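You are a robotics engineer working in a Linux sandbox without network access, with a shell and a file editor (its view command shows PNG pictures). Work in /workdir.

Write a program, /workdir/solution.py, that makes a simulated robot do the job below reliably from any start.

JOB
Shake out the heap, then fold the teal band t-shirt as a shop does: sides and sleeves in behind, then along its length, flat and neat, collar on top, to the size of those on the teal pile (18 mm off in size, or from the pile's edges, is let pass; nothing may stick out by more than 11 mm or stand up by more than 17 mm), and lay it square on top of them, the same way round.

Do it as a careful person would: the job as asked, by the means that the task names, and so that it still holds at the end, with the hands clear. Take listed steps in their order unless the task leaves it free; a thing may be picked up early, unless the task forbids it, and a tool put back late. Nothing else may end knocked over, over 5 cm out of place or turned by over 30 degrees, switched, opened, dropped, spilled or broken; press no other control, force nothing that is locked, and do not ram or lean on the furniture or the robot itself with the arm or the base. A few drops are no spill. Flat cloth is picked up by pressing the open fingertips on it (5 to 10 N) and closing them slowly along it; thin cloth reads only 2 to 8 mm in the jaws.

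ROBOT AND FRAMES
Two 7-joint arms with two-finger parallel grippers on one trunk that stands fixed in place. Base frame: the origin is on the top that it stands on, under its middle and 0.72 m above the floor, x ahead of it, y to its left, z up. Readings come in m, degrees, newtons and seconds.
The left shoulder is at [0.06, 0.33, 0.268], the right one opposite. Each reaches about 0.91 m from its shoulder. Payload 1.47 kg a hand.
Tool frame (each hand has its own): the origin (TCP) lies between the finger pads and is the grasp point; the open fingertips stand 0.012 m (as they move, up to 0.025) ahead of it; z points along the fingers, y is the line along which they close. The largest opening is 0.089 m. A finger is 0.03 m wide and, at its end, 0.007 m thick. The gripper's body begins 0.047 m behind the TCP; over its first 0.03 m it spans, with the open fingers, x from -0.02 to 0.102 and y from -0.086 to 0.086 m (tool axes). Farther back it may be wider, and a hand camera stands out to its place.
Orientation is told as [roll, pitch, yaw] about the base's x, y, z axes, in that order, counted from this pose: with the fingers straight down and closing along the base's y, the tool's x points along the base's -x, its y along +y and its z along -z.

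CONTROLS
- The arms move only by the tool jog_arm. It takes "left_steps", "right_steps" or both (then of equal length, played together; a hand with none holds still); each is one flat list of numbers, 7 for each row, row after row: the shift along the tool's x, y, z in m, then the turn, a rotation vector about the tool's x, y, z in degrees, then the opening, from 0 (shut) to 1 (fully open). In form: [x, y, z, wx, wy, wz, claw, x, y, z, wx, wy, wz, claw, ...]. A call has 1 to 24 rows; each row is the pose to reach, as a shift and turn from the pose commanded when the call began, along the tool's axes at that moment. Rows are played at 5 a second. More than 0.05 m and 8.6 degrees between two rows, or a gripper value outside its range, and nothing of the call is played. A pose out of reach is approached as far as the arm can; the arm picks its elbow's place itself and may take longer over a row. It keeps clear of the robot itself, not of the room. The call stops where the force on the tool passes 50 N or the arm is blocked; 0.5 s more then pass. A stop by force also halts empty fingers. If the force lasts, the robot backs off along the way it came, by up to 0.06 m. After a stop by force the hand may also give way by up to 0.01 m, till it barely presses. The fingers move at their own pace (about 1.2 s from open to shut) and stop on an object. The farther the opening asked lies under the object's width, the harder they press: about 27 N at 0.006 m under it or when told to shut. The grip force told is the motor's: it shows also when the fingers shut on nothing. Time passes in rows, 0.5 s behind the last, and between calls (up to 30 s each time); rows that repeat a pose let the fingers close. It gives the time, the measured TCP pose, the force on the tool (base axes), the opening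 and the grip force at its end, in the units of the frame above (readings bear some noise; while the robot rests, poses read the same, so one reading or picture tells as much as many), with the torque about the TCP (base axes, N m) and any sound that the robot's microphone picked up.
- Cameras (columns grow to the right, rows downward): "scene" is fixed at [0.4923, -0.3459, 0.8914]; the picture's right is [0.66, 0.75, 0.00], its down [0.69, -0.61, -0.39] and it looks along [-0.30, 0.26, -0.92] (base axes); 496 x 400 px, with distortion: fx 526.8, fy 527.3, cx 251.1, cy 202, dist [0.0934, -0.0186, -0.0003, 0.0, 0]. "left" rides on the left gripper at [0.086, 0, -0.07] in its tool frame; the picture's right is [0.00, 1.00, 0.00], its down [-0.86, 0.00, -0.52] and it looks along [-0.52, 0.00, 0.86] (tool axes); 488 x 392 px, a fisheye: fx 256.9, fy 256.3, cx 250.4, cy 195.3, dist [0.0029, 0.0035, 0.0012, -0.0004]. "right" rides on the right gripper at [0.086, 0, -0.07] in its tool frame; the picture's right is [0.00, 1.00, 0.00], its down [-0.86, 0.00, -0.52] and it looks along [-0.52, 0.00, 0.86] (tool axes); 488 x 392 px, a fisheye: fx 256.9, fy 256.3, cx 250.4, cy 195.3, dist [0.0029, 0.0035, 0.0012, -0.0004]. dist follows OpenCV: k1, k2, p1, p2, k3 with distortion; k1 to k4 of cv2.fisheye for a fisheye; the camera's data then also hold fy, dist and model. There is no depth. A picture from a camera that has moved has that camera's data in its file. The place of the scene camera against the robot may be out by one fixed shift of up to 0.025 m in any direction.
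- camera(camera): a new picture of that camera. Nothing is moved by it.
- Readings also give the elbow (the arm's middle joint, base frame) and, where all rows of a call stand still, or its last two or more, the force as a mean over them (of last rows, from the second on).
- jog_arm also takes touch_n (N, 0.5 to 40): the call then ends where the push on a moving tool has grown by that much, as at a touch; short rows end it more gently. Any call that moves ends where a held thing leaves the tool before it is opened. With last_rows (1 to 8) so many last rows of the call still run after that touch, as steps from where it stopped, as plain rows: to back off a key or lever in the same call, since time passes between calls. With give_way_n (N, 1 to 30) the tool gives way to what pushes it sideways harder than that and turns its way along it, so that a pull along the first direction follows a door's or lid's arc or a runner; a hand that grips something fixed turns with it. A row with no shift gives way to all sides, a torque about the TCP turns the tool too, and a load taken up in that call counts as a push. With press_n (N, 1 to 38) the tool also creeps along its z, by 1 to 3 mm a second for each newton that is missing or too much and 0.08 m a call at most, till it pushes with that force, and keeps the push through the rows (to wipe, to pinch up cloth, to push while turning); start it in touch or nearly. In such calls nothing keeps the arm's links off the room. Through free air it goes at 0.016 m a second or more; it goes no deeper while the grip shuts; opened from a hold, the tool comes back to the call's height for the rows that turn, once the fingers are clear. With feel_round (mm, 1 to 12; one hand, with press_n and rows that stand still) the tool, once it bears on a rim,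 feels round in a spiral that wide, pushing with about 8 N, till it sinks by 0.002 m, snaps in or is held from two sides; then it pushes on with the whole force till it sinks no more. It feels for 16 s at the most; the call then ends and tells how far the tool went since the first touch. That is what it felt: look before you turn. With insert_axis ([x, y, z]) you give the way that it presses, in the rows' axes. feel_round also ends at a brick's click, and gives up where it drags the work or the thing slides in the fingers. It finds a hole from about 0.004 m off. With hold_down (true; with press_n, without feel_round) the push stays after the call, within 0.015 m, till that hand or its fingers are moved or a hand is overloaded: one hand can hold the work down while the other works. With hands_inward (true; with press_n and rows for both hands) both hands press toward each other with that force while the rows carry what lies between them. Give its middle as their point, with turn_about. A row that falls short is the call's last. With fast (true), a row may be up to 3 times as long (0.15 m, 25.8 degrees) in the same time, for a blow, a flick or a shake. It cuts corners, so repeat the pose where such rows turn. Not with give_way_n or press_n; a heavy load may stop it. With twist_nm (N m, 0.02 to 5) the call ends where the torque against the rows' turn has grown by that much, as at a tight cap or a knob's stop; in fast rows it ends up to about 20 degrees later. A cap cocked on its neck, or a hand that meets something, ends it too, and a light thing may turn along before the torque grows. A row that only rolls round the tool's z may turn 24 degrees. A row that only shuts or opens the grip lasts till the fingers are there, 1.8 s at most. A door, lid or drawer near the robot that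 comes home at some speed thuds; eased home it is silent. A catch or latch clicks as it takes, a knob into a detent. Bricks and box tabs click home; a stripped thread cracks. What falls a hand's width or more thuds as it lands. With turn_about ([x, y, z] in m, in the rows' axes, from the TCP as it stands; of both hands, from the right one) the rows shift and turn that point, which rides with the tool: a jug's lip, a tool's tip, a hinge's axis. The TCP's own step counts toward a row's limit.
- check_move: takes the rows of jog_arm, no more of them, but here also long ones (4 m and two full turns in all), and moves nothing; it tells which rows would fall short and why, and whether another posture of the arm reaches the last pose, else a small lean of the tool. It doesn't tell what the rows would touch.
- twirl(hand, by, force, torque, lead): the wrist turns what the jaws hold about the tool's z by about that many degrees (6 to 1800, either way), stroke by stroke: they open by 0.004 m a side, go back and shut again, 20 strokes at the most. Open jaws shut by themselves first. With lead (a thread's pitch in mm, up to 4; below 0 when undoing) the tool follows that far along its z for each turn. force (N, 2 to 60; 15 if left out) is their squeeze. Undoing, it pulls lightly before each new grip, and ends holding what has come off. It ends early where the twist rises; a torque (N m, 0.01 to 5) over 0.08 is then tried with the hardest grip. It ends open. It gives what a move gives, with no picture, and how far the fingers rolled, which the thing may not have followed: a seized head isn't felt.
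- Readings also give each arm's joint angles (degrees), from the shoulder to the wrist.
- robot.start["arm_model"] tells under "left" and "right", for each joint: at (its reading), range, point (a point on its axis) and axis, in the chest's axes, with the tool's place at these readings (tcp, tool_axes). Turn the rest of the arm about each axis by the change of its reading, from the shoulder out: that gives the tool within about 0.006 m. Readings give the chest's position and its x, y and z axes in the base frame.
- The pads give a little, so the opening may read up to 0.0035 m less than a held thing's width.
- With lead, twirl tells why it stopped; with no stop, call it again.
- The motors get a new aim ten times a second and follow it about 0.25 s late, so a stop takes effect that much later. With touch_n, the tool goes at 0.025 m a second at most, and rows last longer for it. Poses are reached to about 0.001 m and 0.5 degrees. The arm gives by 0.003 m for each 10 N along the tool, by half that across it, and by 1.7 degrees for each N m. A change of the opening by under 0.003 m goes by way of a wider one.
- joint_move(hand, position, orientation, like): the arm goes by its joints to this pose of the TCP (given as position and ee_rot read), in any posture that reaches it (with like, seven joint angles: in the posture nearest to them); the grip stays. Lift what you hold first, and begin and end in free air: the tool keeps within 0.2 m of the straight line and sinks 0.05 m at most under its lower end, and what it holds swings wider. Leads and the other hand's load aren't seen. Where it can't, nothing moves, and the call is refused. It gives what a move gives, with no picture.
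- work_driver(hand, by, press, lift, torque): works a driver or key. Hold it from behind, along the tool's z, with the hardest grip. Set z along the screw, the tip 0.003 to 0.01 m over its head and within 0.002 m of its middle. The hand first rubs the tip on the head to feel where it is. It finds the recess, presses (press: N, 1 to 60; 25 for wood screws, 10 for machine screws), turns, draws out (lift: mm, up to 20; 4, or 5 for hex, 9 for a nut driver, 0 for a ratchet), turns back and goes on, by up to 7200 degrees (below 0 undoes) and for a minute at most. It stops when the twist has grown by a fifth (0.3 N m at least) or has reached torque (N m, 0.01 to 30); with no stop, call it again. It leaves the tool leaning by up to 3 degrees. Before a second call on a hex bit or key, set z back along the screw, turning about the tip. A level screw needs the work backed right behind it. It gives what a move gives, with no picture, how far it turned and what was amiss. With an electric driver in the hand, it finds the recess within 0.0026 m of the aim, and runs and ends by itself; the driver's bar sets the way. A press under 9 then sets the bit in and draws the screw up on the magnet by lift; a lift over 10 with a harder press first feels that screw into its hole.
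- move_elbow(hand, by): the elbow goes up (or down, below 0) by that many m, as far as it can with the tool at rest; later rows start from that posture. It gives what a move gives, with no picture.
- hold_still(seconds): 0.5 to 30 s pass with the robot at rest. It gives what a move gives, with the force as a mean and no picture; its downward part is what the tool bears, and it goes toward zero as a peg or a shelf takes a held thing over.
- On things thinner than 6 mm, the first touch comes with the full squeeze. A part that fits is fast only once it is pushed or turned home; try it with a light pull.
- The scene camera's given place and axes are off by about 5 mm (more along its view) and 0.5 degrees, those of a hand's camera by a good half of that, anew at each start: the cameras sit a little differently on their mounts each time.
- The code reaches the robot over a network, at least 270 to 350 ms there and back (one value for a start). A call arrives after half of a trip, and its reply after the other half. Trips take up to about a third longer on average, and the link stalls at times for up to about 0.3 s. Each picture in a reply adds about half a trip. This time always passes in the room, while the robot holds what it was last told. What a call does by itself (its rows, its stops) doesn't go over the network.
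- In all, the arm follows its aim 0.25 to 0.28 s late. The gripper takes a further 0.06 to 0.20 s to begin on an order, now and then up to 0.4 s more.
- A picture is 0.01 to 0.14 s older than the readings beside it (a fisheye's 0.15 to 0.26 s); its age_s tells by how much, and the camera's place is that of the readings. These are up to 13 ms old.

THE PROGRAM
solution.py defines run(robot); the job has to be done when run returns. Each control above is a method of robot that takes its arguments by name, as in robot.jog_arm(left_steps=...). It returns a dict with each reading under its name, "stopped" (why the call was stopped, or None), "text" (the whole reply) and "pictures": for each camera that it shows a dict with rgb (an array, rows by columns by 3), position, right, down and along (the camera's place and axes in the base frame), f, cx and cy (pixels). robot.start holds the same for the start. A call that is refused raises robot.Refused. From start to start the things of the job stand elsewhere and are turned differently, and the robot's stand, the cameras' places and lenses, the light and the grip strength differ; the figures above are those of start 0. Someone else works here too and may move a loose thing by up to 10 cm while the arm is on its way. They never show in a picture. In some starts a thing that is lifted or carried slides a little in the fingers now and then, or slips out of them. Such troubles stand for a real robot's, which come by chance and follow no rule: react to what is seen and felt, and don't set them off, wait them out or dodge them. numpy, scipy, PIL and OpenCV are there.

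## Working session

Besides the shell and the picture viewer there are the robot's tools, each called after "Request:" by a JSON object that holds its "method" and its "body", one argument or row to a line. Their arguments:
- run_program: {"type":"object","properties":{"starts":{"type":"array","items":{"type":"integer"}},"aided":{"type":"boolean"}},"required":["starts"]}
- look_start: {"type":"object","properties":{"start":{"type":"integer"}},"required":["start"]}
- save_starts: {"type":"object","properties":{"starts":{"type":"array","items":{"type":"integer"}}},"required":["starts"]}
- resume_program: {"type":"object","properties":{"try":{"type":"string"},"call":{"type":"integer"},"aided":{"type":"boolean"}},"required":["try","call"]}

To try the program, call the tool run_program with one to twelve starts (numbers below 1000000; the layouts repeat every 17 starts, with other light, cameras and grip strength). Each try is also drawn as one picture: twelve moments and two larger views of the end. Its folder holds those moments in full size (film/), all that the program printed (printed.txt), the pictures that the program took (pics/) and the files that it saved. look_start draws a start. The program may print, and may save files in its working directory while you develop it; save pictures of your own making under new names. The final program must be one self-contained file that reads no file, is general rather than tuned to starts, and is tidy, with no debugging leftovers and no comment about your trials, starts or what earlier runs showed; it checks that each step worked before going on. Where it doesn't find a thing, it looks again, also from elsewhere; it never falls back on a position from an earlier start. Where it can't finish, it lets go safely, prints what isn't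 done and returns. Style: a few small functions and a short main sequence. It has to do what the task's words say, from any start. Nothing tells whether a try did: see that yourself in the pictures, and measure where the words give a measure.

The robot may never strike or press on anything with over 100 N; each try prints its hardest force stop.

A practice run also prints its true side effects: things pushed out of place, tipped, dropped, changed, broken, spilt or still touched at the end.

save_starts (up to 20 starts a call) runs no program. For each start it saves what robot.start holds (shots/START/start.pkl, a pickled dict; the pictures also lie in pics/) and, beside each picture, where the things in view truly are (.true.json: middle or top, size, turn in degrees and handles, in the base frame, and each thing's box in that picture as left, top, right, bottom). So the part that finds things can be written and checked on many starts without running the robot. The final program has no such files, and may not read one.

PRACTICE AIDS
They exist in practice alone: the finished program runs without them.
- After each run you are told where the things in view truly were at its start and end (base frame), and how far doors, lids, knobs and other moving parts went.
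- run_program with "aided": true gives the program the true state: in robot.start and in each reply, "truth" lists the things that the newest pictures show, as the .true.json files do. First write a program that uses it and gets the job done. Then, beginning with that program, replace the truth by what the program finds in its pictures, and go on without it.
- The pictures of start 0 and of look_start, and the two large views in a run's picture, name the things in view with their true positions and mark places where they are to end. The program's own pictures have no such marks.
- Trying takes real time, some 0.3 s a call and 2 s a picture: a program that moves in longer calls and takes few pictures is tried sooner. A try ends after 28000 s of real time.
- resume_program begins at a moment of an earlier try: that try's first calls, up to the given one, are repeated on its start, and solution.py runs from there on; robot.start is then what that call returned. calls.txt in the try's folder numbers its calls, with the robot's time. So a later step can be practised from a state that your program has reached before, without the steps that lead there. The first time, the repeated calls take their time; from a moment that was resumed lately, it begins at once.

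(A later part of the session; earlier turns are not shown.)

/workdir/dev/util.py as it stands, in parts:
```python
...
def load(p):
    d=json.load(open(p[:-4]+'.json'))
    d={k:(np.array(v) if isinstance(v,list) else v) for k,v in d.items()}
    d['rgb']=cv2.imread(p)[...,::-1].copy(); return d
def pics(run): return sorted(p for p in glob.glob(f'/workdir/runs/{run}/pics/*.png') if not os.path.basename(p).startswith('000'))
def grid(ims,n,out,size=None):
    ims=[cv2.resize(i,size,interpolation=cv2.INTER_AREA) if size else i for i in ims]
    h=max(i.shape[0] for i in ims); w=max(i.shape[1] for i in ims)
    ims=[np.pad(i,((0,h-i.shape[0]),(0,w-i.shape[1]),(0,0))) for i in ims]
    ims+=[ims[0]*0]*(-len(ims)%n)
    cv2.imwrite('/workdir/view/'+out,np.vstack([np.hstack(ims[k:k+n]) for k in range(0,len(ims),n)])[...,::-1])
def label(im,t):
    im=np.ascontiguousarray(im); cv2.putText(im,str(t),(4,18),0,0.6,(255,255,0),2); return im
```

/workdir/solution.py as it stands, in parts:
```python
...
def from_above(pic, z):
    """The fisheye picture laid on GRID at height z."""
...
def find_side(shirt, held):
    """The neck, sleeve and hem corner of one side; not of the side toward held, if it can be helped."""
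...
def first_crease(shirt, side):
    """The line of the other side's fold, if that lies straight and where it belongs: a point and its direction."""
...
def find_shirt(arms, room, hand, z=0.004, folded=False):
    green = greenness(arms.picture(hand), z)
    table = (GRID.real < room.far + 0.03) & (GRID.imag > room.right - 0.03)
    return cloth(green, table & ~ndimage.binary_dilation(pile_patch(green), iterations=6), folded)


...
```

Request:
{"method": "run_program", "body": {
  "starts": [34,35,36,38,39,40,43,45,47,48,49,50],
  "aided": true
}}

```text
start 34: the program ran to its end; ended at 259 s after 96 calls; force stops 0; side effects: none; picture: runs/022_start34/film.png
truly, at the start (base frame, m): teal band t-shirt middle [0.406, -0.232, 0.035], its own corners (two of the hem, then the upper outer ends) [[0.325, -0.228, 0.002], [0.401, -0.209, 0.001], [0.423, -0.33, 0.001], [0.344, -0.159, 0.003]], the middle of its top edge [0.499, -0.283, 0.002], 17% lying open; folded teal t-shirt middle [0.367, 0.268, 0.031], turned 93.0 degrees; folded teal t-shirt middle [0.368, 0.262, 0.01], turned 91.0 degrees
truly, at the end (base frame, m): teal band t-shirt middle [0.389, 0.269, 0.052], its own corners (two of the hem, then the upper outer ends) [[0.257, 0.211, 0.055], [0.269, 0.329, 0.055], [0.415, 0.261, 0.047], [0.385, 0.312, 0.054]], the middle of its top edge [0.284, 0.28, 0.047], 29% lying open; folded teal t-shirt middle [0.372, 0.275, 0.031], turned 92.0 degrees; folded teal t-shirt middle [0.37, 0.264, 0.01], turned 90.0 degrees; red jack plug middle [0.342, 0.54, 0.007], turned -180.0 degrees; green jack plug middle [0.309, 0.54, 0.007], turned 180.0 degrees; red jack plug middle [0.376, 0.54, 0.007], turned 180.0 degrees; green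 jack plug middle [0.275, 0.54, 0.007], turned -180.0 degrees; white jack plug middle [0.409, 0.54, 0.007], turned -180.0 degrees; yellow jack plug middle [0.242, 0.54, 0.007], turned 180.0 degrees; white jack plug middle [0.443, 0.54, 0.007], turned 180.0 degrees; yellow jack plug middle [0.208, 0.54, 0.007], turned -180.0 degrees; blue jack plug middle [0.476, 0.54, 0.007], turned -180.0 degrees; blue jack plug middle [0.51, 0.54, 0.007], turned 180.0 degrees; green session lead middle [0.292, 0.675, 0.003]; red session lead middle [0.359, 0.675, 0.003]; white session lead middle [0.426, 0.675, 0.003]
truly, parts that move: office chair seat turns from 0 (shut) to 90 (open) degrees: 0 at the start, 0 to 0 on the way, 0 at the end

start 35: the program ran to its end; ended at 255 s after 93 calls; force stops 0; side effects: none; picture: runs/022_start35/film.png
truly, at the start (base frame, m): teal band t-shirt middle [0.527, -0.137, 0.035], its own corners (two of the hem, then the upper outer ends) [[0.448, -0.117, 0.002], [0.527, -0.114, 0.001], [0.523, -0.237, 0.001], [0.482, -0.054, 0.003]], the middle of its top edge [0.607, -0.206, 0.002], 17% lying open; folded teal t-shirt middle [0.412, 0.301, 0.031], turned 95.0 degrees; folded teal t-shirt middle [0.411, 0.294, 0.01], turned 93.0 degrees
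truly, at the end (base frame, m): teal band t-shirt middle [0.324, -0.098, 0.008], its own corners (two of the hem, then the upper outer ends) [[0.402, 0.079, 0.001], [0.26, 0.111, 0.021], [0.411, -0.171, 0.01], [0.533, -0.225, 0.013]], the middle of its top edge [0.267, -0.322, 0.002], 59% lying open; folded teal t-shirt middle [0.412, 0.301, 0.031], turned 95.0 degrees; folded teal t-shirt middle [0.411, 0.294, 0.01], turned 93.0 degrees
truly, parts that move: office chair seat turns from 0 (shut) to 90 (open) degrees: 0 at the start, 0 to 0 on the way, 0 at the end

start 36: the program ran to its end; ended at 265 s after 96 calls; force stops 0; side effects: none; picture: runs/022_start36/film.png
truly, at the start (base frame, m): teal band t-shirt middle [0.47, -0.147, 0.035], its own corners (two of the hem, then the upper outer ends) [[0.39, -0.135, 0.002], [0.467, -0.124, 0.001], [0.476, -0.247, 0.001], [0.417, -0.068, 0.003]], the middle of its top edge [0.557, -0.208, 0.002], 17% lying open; folded teal t-shirt middle [0.372, 0.262, 0.031], turned 76.0 degrees; folded teal t-shirt middle [0.373, 0.262, 0.01], turned 73.0 degrees
truly, at the end (base frame, m): teal band t-shirt middle [0.396, -0.157, 0.004], its own corners (two of the hem, then the upper outer ends) [[0.215, 0.042, 0.016], [0.481, 0.086, 0.002], [0.614, -0.164, -0.064], [0.219, -0.359, 0.008]], the middle of its top edge [0.465, -0.356, 0.008], 86% lying open; folded teal t-shirt middle [0.372, 0.262, 0.031], turned 76.0 degrees; folded teal t-shirt middle [0.373, 0.262, 0.01], turned 73.0 degrees
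truly, parts that move: office chair seat turns from 0 (shut) to 90 (open) degrees: 0 at the start, 0 to 0 on the way, 0 at the end

start 38: the program crashed; ended at 179 s after 62 calls; force stops 0; side effects: none; picture: runs/022_start38/film.png
truly, at the start (base frame, m): teal band t-shirt middle [0.409, -0.328, 0.035], its own corners (two of the hem, then the upper outer ends) [[0.338, -0.291, 0.002], [0.414, -0.306, 0.001], [0.383, -0.425, 0.001], [0.384, -0.237, 0.003]], the middle of its top edge [0.472, -0.414, 0.002], 17% lying open; folded teal t-shirt middle [0.358, 0.209, 0.031], turned 105.0 degrees; folded teal t-shirt middle [0.359, 0.2, 0.01], turned 102.0 degrees
truly, at the end (base frame, m): teal band t-shirt middle [0.451, 0.052, 0.032], its own corners (two of the hem, then the upper outer ends) [[0.385, 0.208, 0.043], [0.386, 0.11, 0.023], [0.501, -0.067, 0.001], [0.371, 0.028, 0.001]], the middle of its top edge [0.435, 0.014, 0.004], 22% lying open
S}, step=0.01, touch_n=2.5)
    ~~~~~~~^^^^^^^^^^^^^^^^^^^^^^^^^^^^^^^^^^^^^^^^^^^^^^^^^^^^^^^^^^^^^^^^^^^^^^^^^^^^^^^^^^^^^^^^^^^^^^^^^^^^^^^^^^^^
  File "solution.py", line 120, in go
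    self.play({hand: poses[1:] for hand, poses in rows.items()}, **options)
    ~~~~~~~~~^^^^^^^^^^^^^^^^^^^^^^^^^^^^^^^^^^^^^^^^^^^^^^^^^^^^^^^^^^^^^^
  File "solution.py", line 104, in play
    raise Setback(stopped)
<run_path>.Setback: stopped in row 8 (right hand): the held thing left the tool; the commanded pose is now the measured one

During handling of the above exception, another exception occurred:

Traceback (most recent call last):
  File "solution.py", line 705, in run
    axis = fold_sides(arms, room, np.random.default_rng(0), LIMIT, BEHIND)
  File "solution.py", line 695, in fold_sides
    put_down(arms, room)
    ~~~~~~~~^^^^^^^^^^^^
  File "solution.py", line 656, in put_down
    arms.go({hand: [(arms.pos[hand] + 0.1 * UP,), pose(hand, end - 0.3j * SIDE[hand], 0.43), pose(hand, end, 0.04)]})
    ~~~~~~~^^^^^^^^^^^^^^^^^^^^^^^^^^^^^^^^^^^^^^^^^^^^^^^^^^^^^^^^^^^^^^^^^^^^^^^^^^^^^^^^^^^^^^^^^^^^^^^^^^^^^^^^^^
  File "solution.py", line 120, in go
    self.play({hand: poses[1:] for hand, poses in rows.items()}, **options)
    ~~~~~~~~~^^^^^^^^^^^^^^^^^^^^^^^^^^^^^^^^^^^^^^^^^^^^^^^^^^^^^^^^^^^^^^
  File "solution.py", line 104, in play
    raise Setback(stopped)
<run_path>.Setback: the left hand fell short

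During handling of the above exception, another exception occurred:

Traceback (most recent call last):
  File "solution.py", line 813, in run
    _run(Logged(robot))
    ~~~~^^^^^^^^^^^^^^^
  File "solution.py", line 720, in run
    let_go(arms, HANDS)
    ~~~~~~^^^^^^^^^^^^^
  File "solution.py", line 402, in let_go
    arms.go({hand: [(None, None, claw), (arms.pos[hand] + arms.rot[hand].apply([0, 0, -0.04]),)] for hand in hands})
    ~~~~~~~^^^^^^^^^^^^^^^^^^^^^^^^^^^^^^^^^^^^^^^^^^^^^^^^^^^^^^^^^^^^^^^^^^^^^^^^^^^^^^^^^^^^^^^^^^^^^^^^^^^^^^^^^
  File "solution.py", line 120, in go
    self.play({hand: poses[1:] for hand, poses in rows.items()}, **options)
    ~~~~~~~~~^^^^^^^^^^^^^^^^^^^^^^^^^^^^^^^^^^^^^^^^^^^^^^^^^^^^^^^^^^^^^^
  File "solution.py", line 104, in play
    raise Setback(stopped)
<run_path>.Setback: the left hand fell short

start 39: the program ran to its end; ended at 259 s after 93 calls; force stops 0; side effects: none; picture: runs/022_start39/film.png
truly, at the start (base frame, m): teal band t-shirt middle [0.525, -0.114, 0.035], its own corners (two of the hem, then the upper outer ends) [[0.448, -0.09, 0.002], [0.526, -0.091, 0.001], [0.516, -0.214, 0.001], [0.485, -0.029, 0.003]], the middle of its top edge [0.601, -0.188, 0.002], 17% lying open; folded teal t-shirt middle [0.417, 0.356, 0.031], turned 111.0 degrees; folded teal t-shirt middle [0.419, 0.35, 0.01], turned 108.0 degrees
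truly, at the end (base frame, m): teal band t-shirt middle [0.353, -0.08, 0.005], its own corners (two of the hem, then the upper outer ends) [[0.241, 0.16, 0.008], [0.449, 0.188, 0.002], [0.6, -0.166, 0.001], [0.386, -0.201, 0.009]], the middle of its top edge [0.348, -0.301, 0.002], 75% lying open; folded teal t-shirt middle [0.417, 0.356, 0.031], turned 111.0 degrees; folded teal t-shirt middle [0.419, 0.35, 0.01], turned 108.0 degrees
truly, parts that move: office chair seat turns from 0 (shut) to 90 (open) degrees: 0 at the start, 0 to 0 on the way, 0 at the end

start 40: the program ran to its end; ended at 251 s after 85 calls; force stops 0; side effects: none; picture: runs/022_start40/film.png
truly, at the start (base frame, m): teal band t-shirt middle [0.498, -0.132, 0.035], its own corners (two of the hem, then the upper outer ends) [[0.417, -0.136, 0.002], [0.491, -0.11, 0.001], [0.524, -0.229, 0.001], [0.43, -0.065, 0.003]], the middle of its top edge [0.595, -0.175, 0.002], 17% lying open; folded teal t-shirt middle [0.423, 0.336, 0.031], turned 74.0 degrees
truly, at the end (base frame, m): teal band t-shirt middle [0.326, -0.117, 0.008], its own corners (two of the hem, then the upper outer ends) [[0.271, 0.183, 0.009], [0.477, -0.007, 0.006], [0.384, -0.326, 0.021], [0.469, -0.018, 0.002]], the middle of its top edge [0.371, -0.276, 0.002], 45% lying open; folded teal t-shirt middle [0.423, 0.336, 0.031], turned 74.0 degrees; folded teal t-shirt middle [0.425, 0.334, 0.01], turned 71.0 degrees; yellow jack plug middle [0.308, 0.589, 0.007], turned 180.0 degrees; yellow jack plug middle [0.343, 0.589, 0.007], turned 180.0 degrees
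truly, parts that move: office chair seat turns from 0 (shut) to 90 (open) degrees: 0 at the start, 0 to 0 on the way, 0 at the end

start 43: the program ran to its end; ended at 294 s after 109 calls; force stops 0; side effects: none; picture: runs/022_start43/film.png
truly, at the start (base frame, m): teal band t-shirt middle [0.617, -0.155, 0.035], its own corners (two of the hem, then the upper outer ends) [[0.536, -0.16, 0.002], [0.609, -0.133, 0.001], [0.644, -0.251, 0.001], [0.548, -0.09, 0.003]], the middle of its top edge [0.714, -0.196, 0.002], 17% lying open
truly, at the end (base frame, m): teal band t-shirt middle [0.548, 0.342, 0.053], its own corners (two of the hem, then the upper outer ends) [[0.446, 0.268, 0.048], [0.414, 0.401, 0.057], [0.541, 0.33, 0.055], [0.531, 0.38, 0.056]], the middle of its top edge [0.447, 0.304, 0.048], 29% lying open; folded teal t-shirt middle [0.54, 0.341, 0.031], turned 106.0 degrees; folded teal t-shirt middle [0.541, 0.332, 0.01], turned 103.0 degrees; green jack plug middle [0.475, 0.589, 0.007], turned 180.0 degrees; green jack plug middle [0.51, 0.589, 0.007], turned 180.0 degrees; yellow jack plug middle [0.443, 0.589, 0.007], turned 180.0 degrees; red jack plug middle [0.542, 0.589, 0.007], turned 180.0 degrees; yellow jack plug middle [0.408, 0.589, 0.007], turned 180.0 degrees; red jack plug middle [0.577, 0.589, 0.007], turned 180.0 degrees; white jack plug middle [0.609, 0.589, 0.007], turned 180.0 degrees; white jack plug middle [0.644, 0.589, 0.007], turned 180.0 degrees; blue jack plug middle [0.676, 0.589, 0.007], turned 180.0 degrees; blue jack plug middle [0.711, 0.589, 0.007], turned 180.0 degrees; green session lead middle [0.492, 0.724, 0.003]; yellow session lead middle [0.426, 0.725, 0.003]; red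 session lead middle [0.559, 0.725, 0.003]

start 45: the program ran to its end; ended at 280 s after 97 calls; force stops 0; side effects: none; picture: runs/022_start45/film.png
truly, at the start (base frame, m): teal band t-shirt middle [0.419, -0.175, 0.035], its own corners (two of the hem, then the upper outer ends) [[0.338, -0.171, 0.002], [0.414, -0.152, 0.001], [0.436, -0.273, 0.001], [0.357, -0.103, 0.003]], the middle of its top edge [0.512, -0.226, 0.002], 17% lying open
truly, at the end (base frame, m): teal band t-shirt middle [0.321, -0.14, 0.006], its own corners (two of the hem, then the upper outer ends) [[0.148, 0.091, 0.022], [0.379, 0.071, 0.002], [0.571, -0.254, -0.011], [0.344, -0.216, 0.009]], the middle of its top edge [0.312, -0.35, 0.002], 68% lying open; folded teal t-shirt middle [0.317, 0.296, 0.031], turned 74.0 degrees; folded teal t-shirt middle [0.319, 0.294, 0.01], turned 72.0 degrees
truly, parts that move: office chair seat turns from 0 (shut) to 90 (open) degrees: 0 at the start, 0 to 0 on the way, 0 at the end

start 47: the program ran to its end; ended at 314 s after 121 calls; force stops 0; side effects: none; picture: runs/022_start47/film.png
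truly, at the start (base frame, m): teal band t-shirt middle [0.602, -0.129, 0.035], its own corners (two of the hem, then the upper outer ends) [[0.524, -0.11, 0.002], [0.602, -0.106, 0.001], [0.601, -0.229, 0.001], [0.556, -0.046, 0.003]], the middle of its top edge [0.684, -0.196, 0.002], 17% lying open; folded teal t-shirt middle [0.541, 0.345, 0.031], turned 107.0 degrees; folded teal t-shirt middle [0.543, 0.336, 0.01], turned 104.0 degrees
truly, at the end (base frame, m): teal band t-shirt middle [0.542, 0.356, 0.052], its own corners (two of the hem, then the upper outer ends) [[0.452, 0.269, 0.051], [0.414, 0.384, 0.05], [0.539, 0.336, 0.046], [0.514, 0.383, 0.052]], the middle of its top edge [0.437, 0.331, 0.049], 28% lying open; folded teal t-shirt middle [0.541, 0.345, 0.031], turned 107.0 degrees; folded teal t-shirt middle [0.543, 0.336, 0.01], turned 104.0 degrees; green jack plug middle [0.475, 0.589, 0.007], turned 180.0 degrees; green jack plug middle [0.51, 0.589, 0.007], turned 180.0 degrees; yellow jack plug middle [0.443, 0.589, 0.007], turned 180.0 degrees; red jack plug middle [0.542, 0.589, 0.007], turned 180.0 degrees; yellow jack plug middle [0.408, 0.589, 0.007], turned 180.0 degrees; red jack plug middle [0.577, 0.589, 0.007], turned 180.0 degrees; white jack plug middle [0.609, 0.589, 0.007], turned 180.0 degrees; white jack plug middle [0.644, 0.589, 0.007], turned 180.0 degrees; blue jack plug middle [0.676, 0.589, 0.007], turned 180.0 degrees; blue jack plug middle [0.711, 0.589, 0.007], turned 180.0 degrees; green session lead middle [0.492, 0.724, 0.003]; yellow session lead middle [0.426, 0.725, 0.003]; red session lead middle [0.559, 0.725, 0.003]

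start 48: the program ran to its end; ended at 275 s after 96 calls; force stops 0; side effects: none; picture: runs/022_start48/film.png
truly, at the start (base frame, m): teal band t-shirt middle [0.628, -0.122, 0.035], its own corners (two of the hem, then the upper outer ends) [[0.548, -0.114, 0.002], [0.625, -0.099, 0.001], [0.64, -0.222, 0.001], [0.571, -0.047, 0.003]], the middle of its top edge [0.718, -0.179, 0.002], 17% lying open; folded teal t-shirt middle [0.557, 0.3, 0.031], turned 97.0 degrees; folded teal t-shirt middle [0.557, 0.291, 0.01], turned 95.0 degrees
truly, at the end (base frame, m): teal band t-shirt middle [0.342, -0.104, 0.007], its own corners (two of the hem, then the upper outer ends) [[0.378, 0.145, 0.002], [0.194, 0.125, 0.005], [0.385, -0.219, 0.015], [0.561, -0.152, 0.004]], the middle of its top edge [0.339, -0.323, 0.002], 68% lying open; folded teal t-shirt middle [0.557, 0.3, 0.031], turned 97.0 degrees; folded teal t-shirt middle [0.557, 0.291, 0.01], turned 95.0 degrees

start 49: the program ran to its end; ended at 287 s after 97 calls; force stops 0; side effects: none; picture: runs/022_start49/film.png
truly, at the start (base frame, m): teal band t-shirt middle [0.618, -0.157, 0.035], its own corners (two of the hem, then the upper outer ends) [[0.54, -0.135, 0.002], [0.618, -0.134, 0.001], [0.612, -0.257, 0.001], [0.575, -0.073, 0.003]], the middle of its top edge [0.697, -0.228, 0.002], 17% lying open; folded teal t-shirt middle [0.536, 0.32, 0.031], turned 111.0 degrees; folded teal t-shirt middle [0.539, 0.314, 0.01], turned 109.0 degrees
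truly, at the end (base frame, m): teal band t-shirt middle [0.316, -0.054, 0.012], its own corners (two of the hem, then the upper outer ends) [[0.49, -0.029, 0.006], [0.308, 0.149, 0.005], [0.266, 0.173, 0.018], [0.292, -0.343, 0.008]], the middle of its top edge [0.336, -0.1, 0.02], 46% lying open; folded teal t-shirt middle [0.536, 0.32, 0.031], turned 111.0 degrees; folded teal t-shirt middle [0.539, 0.314, 0.01], turned 109.0 degrees

start 50: the program ran to its end; ended at 267 s after 96 calls; force stops 0; side effects: none; picture: runs/022_start50/film.png
truly, at the start (base frame, m): teal band t-shirt middle [0.338, -0.304, 0.035], its own corners (two of the hem, then the upper outer ends) [[0.266, -0.268, 0.002], [0.343, -0.282, 0.001], [0.313, -0.401, 0.001], [0.312, -0.213, 0.003]], the middle of its top edge [0.402, -0.389, 0.002], 17% lying open; folded teal t-shirt middle [0.319, 0.206, 0.031], turned 75.0 degrees
truly, at the end (base frame, m): teal band t-shirt middle [0.262, -0.247, 0.014], its own corners (two of the hem, then the upper outer ends) [[0.278, -0.335, 0.002], [0.225, -0.439, 0.007], [0.239, -0.418, 0.007], [0.218, 0.038, 0.011]], the middle of its top edge [0.319, -0.187, 0.002], 34% lying open; folded teal t-shirt middle [0.319, 0.206, 0.031], turned 75.0 degrees; folded teal t-shirt middle [0.321, 0.204, 0.01], turned 72.0 degrees; office chair seat middle [0.377, -0.786, -0.146], turned to 0.0 degrees (shut 0.0, open 90.0)
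truly, parts that move: office chair seat turns from 0 (shut) to 90 (open) degrees: 0 at the start, 0 to 0 on the way, 0 at the end
```

```bash
cd /workdir; cat dev/acts.py; python dev/acts.py 022 | cut -c1-420
```

```text
import sys,re,glob
for d in sorted(glob.glob(f'/workdir/runs/{sys.argv[1]}_start*'),key=lambda s:int(s.split('start')[1])):
    out=[];t=0;n=0
    for l in open(d+'/log.txt'):
        m=re.search(r't=(\d+\.\d) #(\d+)',l)
        if m: t=float(m[1]);n=int(m[2])
        if re.match('SHAKE|SIDE|CORNERS|TUCK|STRIP|PACKET|SETBACK|[A-Z]{3,}',l) and not l.startswith(('SEEN','ROOM')):
            w=l.split()[0]; out.append(f'{w}@{n}'+('('+l[8:60].strip()+')' if w=='SETBACK' else ''))
    print(d.split('/')[-1],' '.join(out))
022_start34 SHAKE@8 SIDE@37 SIDE@49 FOLD@61 STRIP@67 PACKET@73 PILE@75 STACK@85 PAT@89
022_start35 SHAKE@8 CORNERS@37 TURN@49 CORNERS@70 SIDE@82
022_start36 SHAKE@8 CORNERS@37 SIDE@49 CORNERS@61 SIDE@73 CORNERS@85
022_start38 SHAKE@8 SETBACK@15(stopped in row 3 (left hand): the held thing left th) SHAKE@17 TURN@46 SETBACK@58(stopped in row 8 (right hand): the held thing left t) SETBACK@61(the left hand fell short)
022_start39 SHAKE@8 CORNERS@37 TURN@49 SIDE@70 SIDE@82
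022_start40 SHAKE@8 SETBACK@31(a hand holds no cloth) SHAKE@36 TURN@67
022_start43 SHAKE@8 SIDE@37 SIDE@49 SIDE@61 FOLD@73 STRIP@79 PACKET@85 PILE@87 STACK@98 PAT@102
022_start45 SHAKE@8 SETBACK@25(the shirt hangs too short) SHAKE@31 SIDE@62 CORNERS@74 SIDE@86
022_start47 SHAKE@8 CORNERS@37 SIDE@49 SIDE@61 SIDE@73 FOLD@85 STRIP@91 PACKET@97 PILE@99 STACK@110 PAT@114
022_start48 SHAKE@8 CORNERS@37 SIDE@49 SIDE@61 SIDE@73 SIDE@85
022_start49 SHAKE@8 CORNERS@37 TURN@49 SETBACK@62(a hand holds no cloth) SHAKE@67
022_start50 SHAKE@8 CORNERS@37 CORNERS@49 CORNERS@61 CORNERS@73 CORNERS@85
```

```bash
cd /workdir; cat dev/last.py dev/tail.py dev/states.py dev/util.py; ls runs/022_start34 runs/022_start34/pics
```

```text
import sys; sys.path[:0]=['/workdir/dev','/workdir']
from util import *
import solution as S
d=sorted(glob.glob('/workdir/runs/*'))[-1] if len(sys.argv)<3 else '/workdir/runs/'+sys.argv[2]
ps=pics(os.path.basename(d))[-int(sys.argv[1]):]; ims=[]
for p in ps:
    pic=load(p); im=pic['rgb']
    if 'scene' not in p and pic['position'][2]>0.42: im=cv2.resize(S.from_above(pic,0.01)[130:370,205:505] if "right" in p else S.from_above(pic,0.055)[130:330,50:300],(490,392),interpolation=cv2.INTER_CUBIC)
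    ims.append(label((255*(im/255.)**0.75).astype('u1'),os.path.basename(p)))
grid(ims,min(4,len(ims)),'a.png',(490,395))
for l in open(d+'/log.txt'):
    if not l.startswith(('ROOM','     truth')) and 'camera' not in l: print(__import__('re').sub(r' q\[.*?\]|\{.(press|fast).*?\}|^  \[.*?\] ','',l.rstrip())[:230])
import sys; sys.path[:0]=['/workdir/dev','/workdir']
from util import *
run,a,b=sys.argv[1],int(sys.argv[2]),int(sys.argv[3]); ims=[]
for s in sys.argv[4:]:
    ps=pics(f'{run}_start{s}'); ps=ps[a:b or None]
    ims+=[label(load(p)['rgb'],s+':'+os.path.basename(p)[:-4]) for p in ps]
n=(b-a) if b-a<=5 else (b-a+1)//2
grid(ims,n,'a.png',(400,320))
import sys; sys.path[:0]=['/workdir/dev','/workdir']
from m2 import *
run=sys.argv[1]; ims=[]; rows=[]
for s in sys.argv[2:]:
    row=[]
    for p in [p for p in pics(f'{run}_start{s}') if 'right' in p][1:]:
        pic=load(p)
        if pic['position'][2]>0.55: row.append(analyse(p,tag=f'{s}:{os.path.basename(p)[:3]}'))
    rows.append(row[2:])
n=max(map(len,rows))
grid([i for r in rows for i in r+[rows[0][0]*0]*(n-len(r))],n,'a.png',(int(min(330,2000/n)),int(min(330,2000/n)*360/430)))
import json,glob,os,sys,cv2,numpy as np
def load(p):
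    d=json.load(open(p[:-4]+'.json'))
    d={k:(np.array(v) if isinstance(v,list) else v) for k,v in d.items()}
    d['rgb']=cv2.imread(p)[...,::-1].copy(); return d
def pics(run): return sorted(p for p in glob.glob(f'/workdir/runs/{run}/pics/*.png') if not os.path.basename(p).startswith('000'))
def grid(ims,n,out,size=None):
    ims=[cv2.resize(i,size,interpolation=cv2.INTER_AREA) if size else i for i in ims]
    h=max(i.shape[0] for i in ims); w=max(i.shape[1] for i in ims)
    ims=[np.pad(i,((0,h-i.shape[0]),(0,w-i.shape[1]),(0,0))) for i in ims]
    ims+=[ims[0]*0]*(-len(ims)%n)
    cv2.imwrite('/workdir/view/'+out,np.vstack([np.hstack(ims[k:k+n]) for k in range(0,len(ims),n)])[...,::-1])
def label(im,t):
    im=np.ascontiguousarray(im); cv2.putText(im,str(t),(4,18),0,0.6,(255,255,0),2); return im
runs/022_start34:
calls.txt
film
film.png
log.txt
pics
printed.txt
solution.py

runs/022_start34/pics:
000_left.json
000_left.png
000_right.json
000_right.png
000_scene.json
000_scene.png
004_right.json
004_right.png
006_left.json
006_left.png
008_left.json
008_left.png
011_right.json
011_right.png
013_right.json
013_right.png
025_right.json
025_right.png
035_left.json
035_left.png
047_scene.json
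047_scene.png
052_right.json
052_right.png
063_scene.json
063_scene.png
068_right.json
068_right.png
078_scene.json
078_scene.png
083_right.json
083_right.png
091_right.json
091_right.png
098_right.json
098_right.png
100_left.json
100_left.png
105_right.json
105_right.png
112_left.json
112_left.png
115_left.json
115_left.png
117_left.json
117_left.png
122_left.json
122_left.png
124_left.json
124_left.png
```

```bash
cd /workdir; cat dev/m2.py; grep -h -E "SEEN|^[A-Z]{3}" runs/022_start{48,47,43,34}/log.txt | grep -v ROOM| cut -c1-330
```

```text
import sys; sys.path[:0]=['/workdir/dev','/workdir']
from util import *
import solution as S
from types import SimpleNamespace as NS
def px(z): c=(S.CORNER-z)/S.CELL; return (int(round(c.imag)),int(round(c.real)))
def analyse(p,held=-1,last=(),room=NS(far=0.8,right=-0.55),tag=''):
    pic=load(p); im=S.from_above(pic,0.004).copy()
    shirt=S.find_shirt(NS(picture=lambda h:pic),room,'right')
    if shirt:
        cv2.polylines(im,[np.array([px(z) for z in shirt.edge])],1,(255,255,255),1)
        side=S.find_side(shirt,held); f=(lambda p:p) if side.sign>0 else np.conj
        cv2.polylines(im,[np.array([px(side.neck+side.top_axis*p) for p in f(S.TOP_EDGE)])],0,(255,0,0),1)
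        cv2.polylines(im,[np.array([px(side.hem+side.low_axis*p) for p in f(S.HEM_CORNER-S.HEM)])],0,(255,0,0),1)
        cr=S.first_crease(shirt,side)
        c=S.corner_pair(shirt,last,np.random.default_rng(0))
        for z in c or ():
            cv2.circle(im,px(S.hold_spot(shirt,z,1j*S.unit(c[0]-c[1]))),4,(255,255,0),-1)
        S.lay_by=lambda a,r,s,p,q,*x,**k:[cv2.circle(im,px(z),4,(255,0,0),-1) for z in (p,q)]
        S.lay_by_side(None,None,shirt,side)
    im=im[60:420,155:585].copy()
    if shirt:
        cv2.putText(im,'c%.1f t%.1f l%.1f g%.0f a%.0f %s %s'%(side.cost*1e3,side.top*1e3,side.low*1e3,side.gap*1e3,shirt.area*1e3,'UP' if shirt.face_up else '','CR' if cr else ''),(5,350),0,0.6,(255,255,255),2)
        if hasattr(side,'report'): cv2.putText(im,'%.0f %.0f %.0f %.0f'%tuple(1e3*np.r_[side.report]),(5,325),0,0.6,(255,255,255),2)
    return label(im,tag)
if __name__=='__main__':
    ims=[analyse(pics(f'007_start{s}')[k],last=[0.23+0.15j,0.27-0.35j] if k==6 else [0.23+0.08j,0.23-0.28j],tag=f'{s}:{k}') for s in [9,10,13,14,15,26,27,32,24] for k in [6,10,14] if (s,k) not in [(9,14),(10,14),(14,14)]]
    grid(ims,6,'a.png',(330,276))
SEEN area 0.029 up False None False
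SHAKE
SEEN area 0.086 up False {'cost': 0.0204, 'neck': (0.3389+0.1385j), 'top_axis': (-0.5227-0.8525j), 'hem': (0.315-0.3584j), 'low_axis': (-0.1648-0.9863j), 'sign': 1, 'axis': (-0.3856-0.9227j), 'out': (0.9227-0.3856j), 'top': 0.008, 'low': 0.0167, 'gap': 0.0131} (np.complex128(0.5068311726787794-0.05599999999999996j), np.complex12
CORNERS
SEEN area 0.155 up True {'cost': 0.0075, 'neck': (0.4837-0.3074j), 'top_axis': (-0.3522+0.9359j), 'hem': (0.5+0.1563j), 'low_axis': (-0.1546+0.988j), 'sign': -1, 'axis': (-0.3075+0.9515j), 'out': (0.9515+0.3075j), 'top': 0.0023, 'low': 0.0061, 'gap': 0.0466} (np.complex128(0.6835106493651577-0.09399999999999997j), np.complex128(
SIDE
SEEN area 0.140 up False {'cost': 0.0108, 'neck': (0.348-0.3419j), 'top_axis': (-0.134+0.991j), 'hem': (0.5257+0.0935j), 'low_axis': (0.1634+0.9866j), 'sign': -1, 'axis': (0.0396+0.9992j), 'out': (0.9992-0.0396j), 'top': 0.0061, 'low': 0.0019, 'gap': 0.0403} (np.complex128(0.18787917024031375+0.13337865593265363j), np.complex128
SIDE
SEEN area 0.130 up True {'cost': 0.0079, 'neck': (0.3566-0.3401j), 'top_axis': (-0.2641+0.9645j), 'hem': (0.4712+0.1245j), 'low_axis': (0.0208+0.9998j), 'sign': -1, 'axis': (-0.1056+0.9944j), 'out': (0.9944+0.1056j), 'top': 0.0022, 'low': 0.0017, 'gap': 0.032} (np.complex128(0.1863983819256324+0.11113444438842615j), np.complex12
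SIDE
SEEN area 0.127 up False {'cost': 0.0122, 'neck': (0.3381-0.3464j), 'top_axis': (-0.179+0.9839j), 'hem': (0.4528+0.1288j), 'low_axis': (-0.0262+0.9997j), 'sign': -1, 'axis': (-0.1107+0.9939j), 'out': (0.9939+0.1107j), 'top': 0.0082, 'low': 0.0029, 'gap': 0.0217} (np.complex128(0.563236795721742-0.16396706651800036j), np.complex1
SIDE
SEEN area 0.030 up False None False
SHAKE
SEEN area 0.079 up False {'cost': 0.0208, 'neck': (0.3206+0.1589j), 'top_axis': (-0.5254-0.8509j), 'hem': (0.2877-0.3405j), 'low_axis': (-0.4303-0.9027j), 'sign': 1, 'axis': (-0.4019-0.9157j), 'out': (0.9157-0.4019j), 'top': 0.0072, 'low': 0.0109, 'gap': 0.0101} (np.complex128(0.5014908064480401-0.02200000000000002j), np.complex
CORNERS
SEEN area 0.147 up True {'cost': 0.011, 'neck': (0.6809-0.1348j), 'top_axis': (-0.9895+0.1442j), 'hem': (0.2613+0.1142j), 'low_axis': (-0.9905+0.1374j), 'sign': -1, 'axis': (-0.9824+0.1868j), 'out': (0.1868+0.9824j), 'top': 0.0075, 'low': 0.0019, 'gap': 0.0226} (np.complex128(0.606780515355715-0.2923538197584682j), np.complex128
SIDE
SEEN area 0.118 up False {'cost': 0.0098, 'neck': (0.3493-0.2898j), 'top_axis': (-0.1105+0.9939j), 'hem': (0.4209+0.1631j), 'low_axis': (-0.1303+0.9915j), 'sign': -1, 'axis': (-0.1898+0.9818j), 'out': (0.9818+0.1898j), 'top': 0.0055, 'low': 0.0064, 'gap': 0.052} (np.complex128(0.5893465260717092-0.14j), np.complex128(0.411459462
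SIDE
SEEN area 0.137 up True {'cost': 0.0042, 'neck': (0.3592-0.2884j), 'top_axis': (-0.1763+0.9843j), 'hem': (0.4319+0.2183j), 'low_axis': (-0.2074+0.9783j), 'sign': -1, 'axis': (-0.2038+0.979j), 'out': (0.979+0.2038j), 'top': 0.0023, 'low': 0.0026, 'gap': 0.0013} (np.complex128(0.6055843428267627-0.12798279081806038j), np.complex12
SIDE
SEEN area 0.139 up False {'cost': 0.0035, 'neck': (0.3539-0.2996j), 'top_axis': (-0.1054+0.9944j), 'hem': (0.4594+0.1921j), 'low_axis': (-0.1147+0.9934j), 'sign': -1, 'axis': (-0.1359+0.9907j), 'out': (0.9907+0.1359j), 'top': 0.0015, 'low': 0.0023, 'gap': 0.0076, 'report': (array([0.0022, 0.0066]), np.float64(0.00433167350084896
FOLD
STRIP {'centre': (0.3286-0.0561j), 'axis': (-0.0958+0.9954j), 'length': 0.4718, 'width': 0.2161} beyond 0.0036 fill 0.975
PACKET {'centre': (0.3095+0.0629j), 'axis': (0.0872-0.9962j), 'length': 0.2321, 'width': 0.2218} beyond 0.0013 fill 0.991
PILE {'centre': (0.5368+0.3506j), 'axis': (0.9511+0.309j), 'length': 0.2314, 'width': 0.2046}
STACK {'centre': (0.5309+0.356j), 'axis': (0.9659+0.2588j), 'length': 0.2254, 'width': 0.2253} green 0.54 [-0.1188  0.1103 -0.1098  0.1195]
PAT 1
SEEN area 0.029 up False None False
SHAKE
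SEEN area 0.112 up True {'cost': 0.0092, 'neck': (0.4645-0.2358j), 'top_axis': (-0.6752+0.7376j), 'hem': (0.2956+0.2126j), 'low_axis': (-0.5987+0.801j), 'sign': -1, 'axis': (-0.6503+0.7596j), 'out': (0.7596+0.6503j), 'top': 0.0019, 'low': 0.0231, 'gap': 0.0314} (np.complex128(0.25632914542873625+0.21745251427144086j), np.complex
SIDE
SEEN area 0.147 up False {'cost': 0.0034, 'neck': (0.346-0.3265j), 'top_axis': (-0.0112+0.9999j), 'hem': (0.512+0.1483j), 'low_axis': (-0.0312+0.9995j), 'sign': -1, 'axis': (-0.0114+0.9999j), 'out': (0.9999+0.0114j), 'top': 0.0023, 'low': 0.0027, 'gap': 0.0076, 'report': (array([ 0.0071, -0.0396]), np.float64(0.00454284727386289
SIDE
SEEN area 0.137 up True {'cost': 0.0028, 'neck': (0.3463-0.3064j), 'top_axis': (-0.1327+0.9912j), 'hem': (0.4615+0.1976j), 'low_axis': (-0.1712+0.9852j), 'sign': -1, 'axis': (-0.1228+0.9924j), 'out': (0.9924+0.1228j), 'top': 0.0018, 'low': 0.0017, 'gap': 0.0065} (np.complex128(0.5931786152370941-0.15991392634271442j), np.complex
SIDE
SEEN area 0.135 up False {'cost': 0.0033, 'neck': (0.3442-0.313j), 'top_axis': (-0.1105+0.9939j), 'hem': (0.4577+0.1798j), 'low_axis': (-0.0999+0.995j), 'sign': -1, 'axis': (-0.1212+0.9926j), 'out': (0.9926+0.1212j), 'top': 0.0026, 'low': 0.0013, 'gap': 0.005, 'report': (array([0.0136, 0.0097]), np.float64(0.007015828064271243),
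FOLD
STRIP {'centre': (0.3325-0.0659j), 'axis': (-0.1219+0.9925j), 'length': 0.4731, 'width': 0.2109} beyond 0.0022 fill 0.981
PACKET {'centre': (0.3239+0.0547j), 'axis': (0.1478-0.989j), 'length': 0.2293, 'width': 0.2214} beyond 0.0015 fill 0.987
PILE {'centre': (0.5392+0.3406j), 'axis': (0.9613+0.2756j), 'length': 0.2315, 'width': 0.208}
STACK {'centre': (0.5363+0.3381j), 'axis': (0.9781+0.2079j), 'length': 0.227, 'width': 0.2345} green 0.54 [-0.1137  0.1137 -0.1216  0.1196]
PAT 1
SEEN area 0.028 up False None False
SHAKE
SEEN area 0.115 up False {'cost': 0.0085, 'neck': (0.4689-0.276j), 'top_axis': (-0.7071+0.7071j), 'hem': (0.2824+0.1602j), 'low_axis': (-0.5988+0.8009j), 'sign': -1, 'axis': (-0.683+0.7304j), 'out': (0.7304+0.683j), 'top': 0.003, 'low': 0.0155, 'gap': 0.0362} (np.complex128(0.24807994089126656+0.160349338134499j), np.complex128(
SIDE
SEEN area 0.143 up True {'cost': 0.0072, 'neck': (0.3265-0.3696j), 'top_axis': (-0.0563+0.9984j), 'hem': (0.4603+0.1192j), 'low_axis': (-0.1287+0.9917j), 'sign': -1, 'axis': (-0.0805+0.9968j), 'out': (0.9968+0.0805j), 'top': 0.0041, 'low': 0.0015, 'gap': 0.0037} (np.complex128(0.1551734442941535+0.08846297115065584j), np.complex
SIDE
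SEEN area 0.141 up False {'cost': 0.0034, 'neck': (0.3187-0.3655j), 'top_axis': (-0.1187+0.9929j), 'hem': (0.4284+0.1409j), 'low_axis': (-0.1946+0.9809j), 'sign': -1, 'axis': (-0.134+0.991j), 'out': (0.991+0.134j), 'top': 0.0016, 'low': 0.002, 'gap': 0.0075, 'report': (array([0.0089, 0.0138]), np.float64(0.006006880976671014), n
FOLD
STRIP {'centre': (0.3069-0.114j), 'axis': (-0.1219+0.9925j), 'length': 0.4809, 'width': 0.2135} beyond 0.0025 fill 0.967
PACKET {'centre': (0.2918+0.0077j), 'axis': (0.1564-0.9877j), 'length': 0.2407, 'width': 0.2186} beyond 0.0005 fill 0.999
PILE {'centre': (0.3732+0.272j), 'axis': (1+0j), 'length': 0.2303, 'width': 0.212}
STACK {'centre': (0.3786+0.2679j), 'axis': (0.9981-0.061j), 'length': 0.2351, 'width': 0.2232} green 0.54 [-0.1172  0.1288 -0.116   0.11  ]
PAT 0
```

```bash
cd /workdir; cat > dev/m2.py <<'E'
import sys; sys.path[:0]=['/workdir/dev','/workdir']
from util import *
import solution as S
from types import SimpleNamespace as NS
def px(z): c=(S.CORNER-z)/S.CELL; return (int(round(c.imag)),int(round(c.real)))
def analyse(p,held=-1,last=(),room=NS(far=0.8,right=-0.55),tag=''):
    pic=load(p); im=(255*(S.from_above(pic,0.004)/255.)**0.7).astype('u1')
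    shirt=S.find_shirt(NS(picture=lambda h:pic),room,'right')
    if shirt:
        side=S.find_side(shirt,held); f=(lambda p:p) if side.sign>0 else np.conj
        cv2.polylines(im,[np.array([px(side.neck+side.top_axis*p) for p in f(S.TOP_EDGE)])],0,(255,0,0),1)
        cv2.polylines(im,[np.array([px(side.hem+side.low_axis*p) for p in f(S.HEM_CORNER-S.HEM)])],0,(255,0,0),1)
        cr=S.first_crease(shirt,side)
    im=im[60:420,155:585].copy()
    if shirt:
        cv2.putText(im,'c%.1f t%.1f l%.1f g%.0f a%.0f %s %s'%(side.cost*1e3,side.top*1e3,side.low*1e3,side.gap*1e3,shirt.area*1e3,'UP' if shirt.face_up else '','CR' if cr else ''),(5,350),0,0.7,(255,255,255),2)
        if hasattr(side,'report'): cv2.putText(im,'%.0f %.0f %.0f %.0f'%tuple(1e3*np.r_[side.report]),(5,325),0,0.7,(255,255,255),2)
    return label(im,tag)
E
cat > dev/states.py <<'E'
import sys,re; sys.path[:0]=['/workdir/dev','/workdir']
from m2 import *
run=sys.argv[1]; ims=[]; rows=[]
for s in sys.argv[2:]:
    row=[]
    for p in [p for p in pics(f'{run}_start{s}') if 'right' in p][1:]:
        pic=load(p)
        if pic['position'][2]>0.55: row.append(analyse(p,tag=f'{s}:{os.path.basename(p)[:3]}'))
    rows.append(row[int(os.environ.get('SKIP',2)):][:7])
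n=max(map(len,rows))
grid([i for r in rows for i in r+[rows[0][0]*0]*(n-len(r))],n,'a.png',(int(min(380,2000/n)),int(min(380,2000/n)*360/430)))
E
python dev/states.py 022 34 43 47 48
```

```text
(no output)
```

View /workdir/view/a.png

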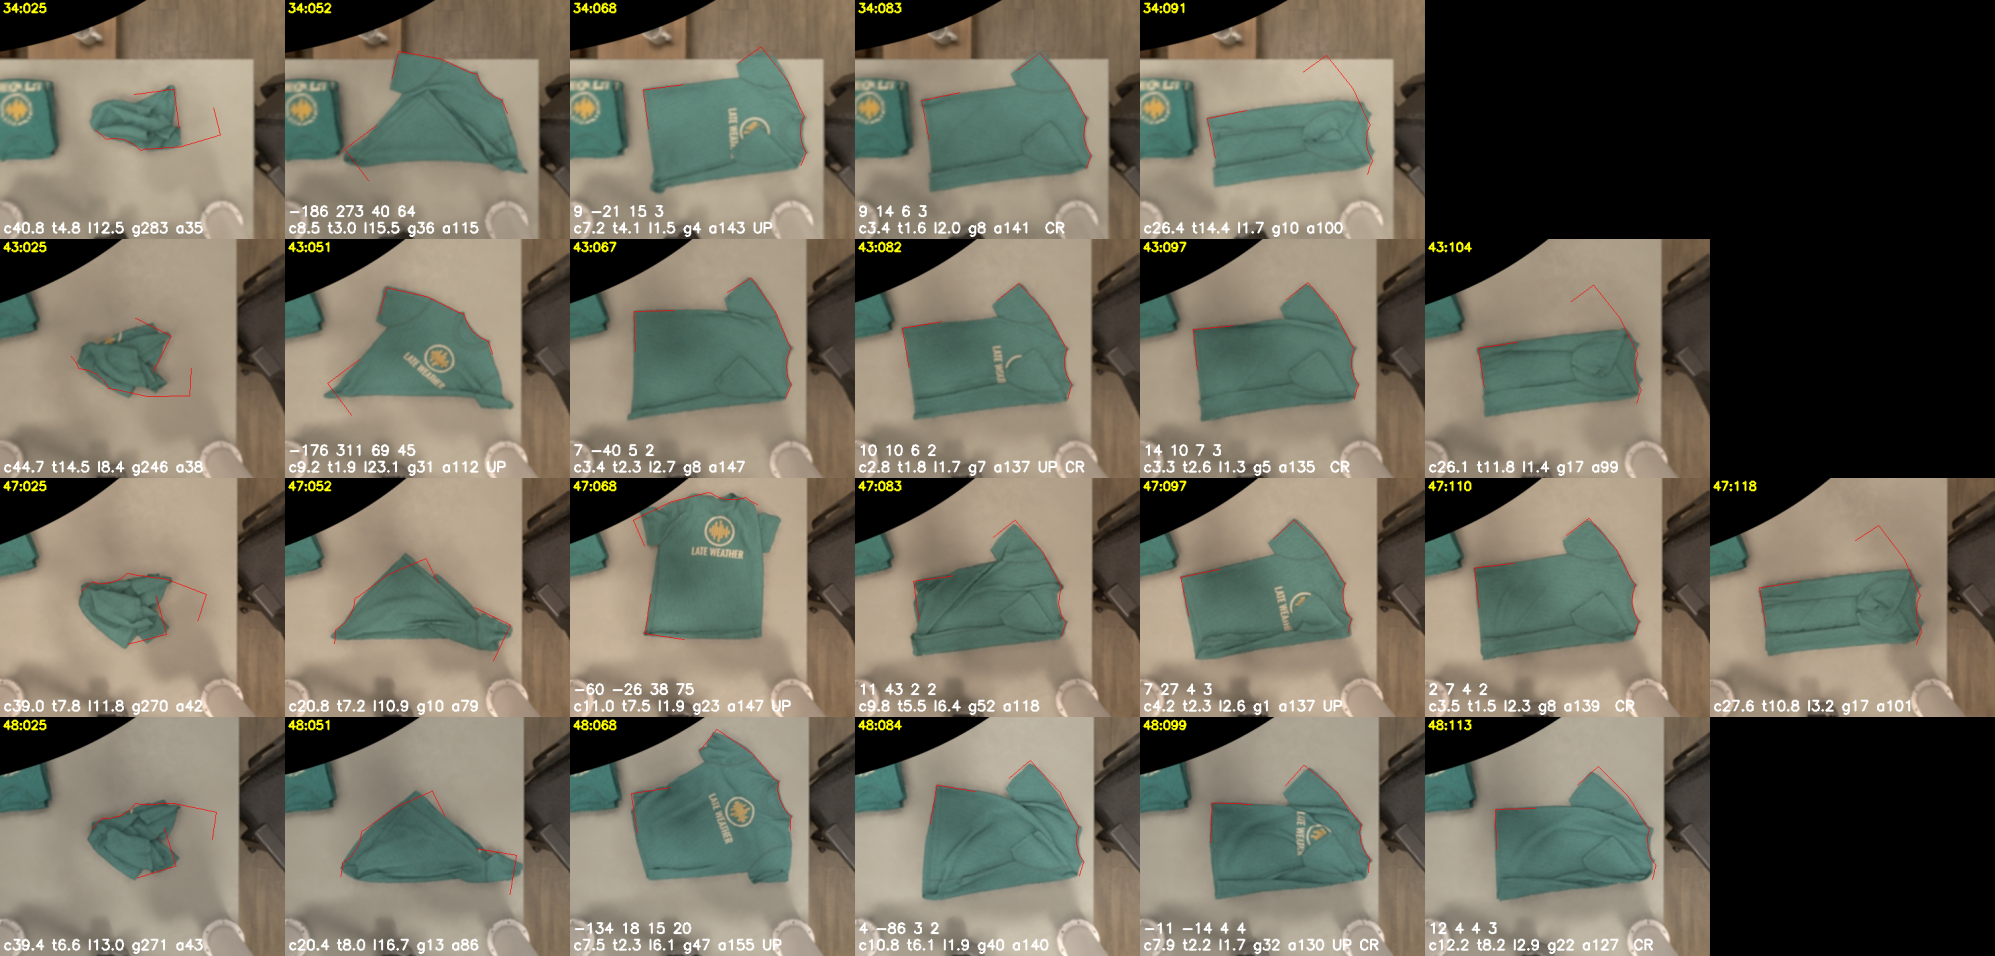

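```bash
cd /workdir; python dev/states.py 022 35 36 39 45; cp view/a.png view/b.png;  SKIP=1 python dev/states.py 022 38 40 49 50
```

```text
(no output)
```

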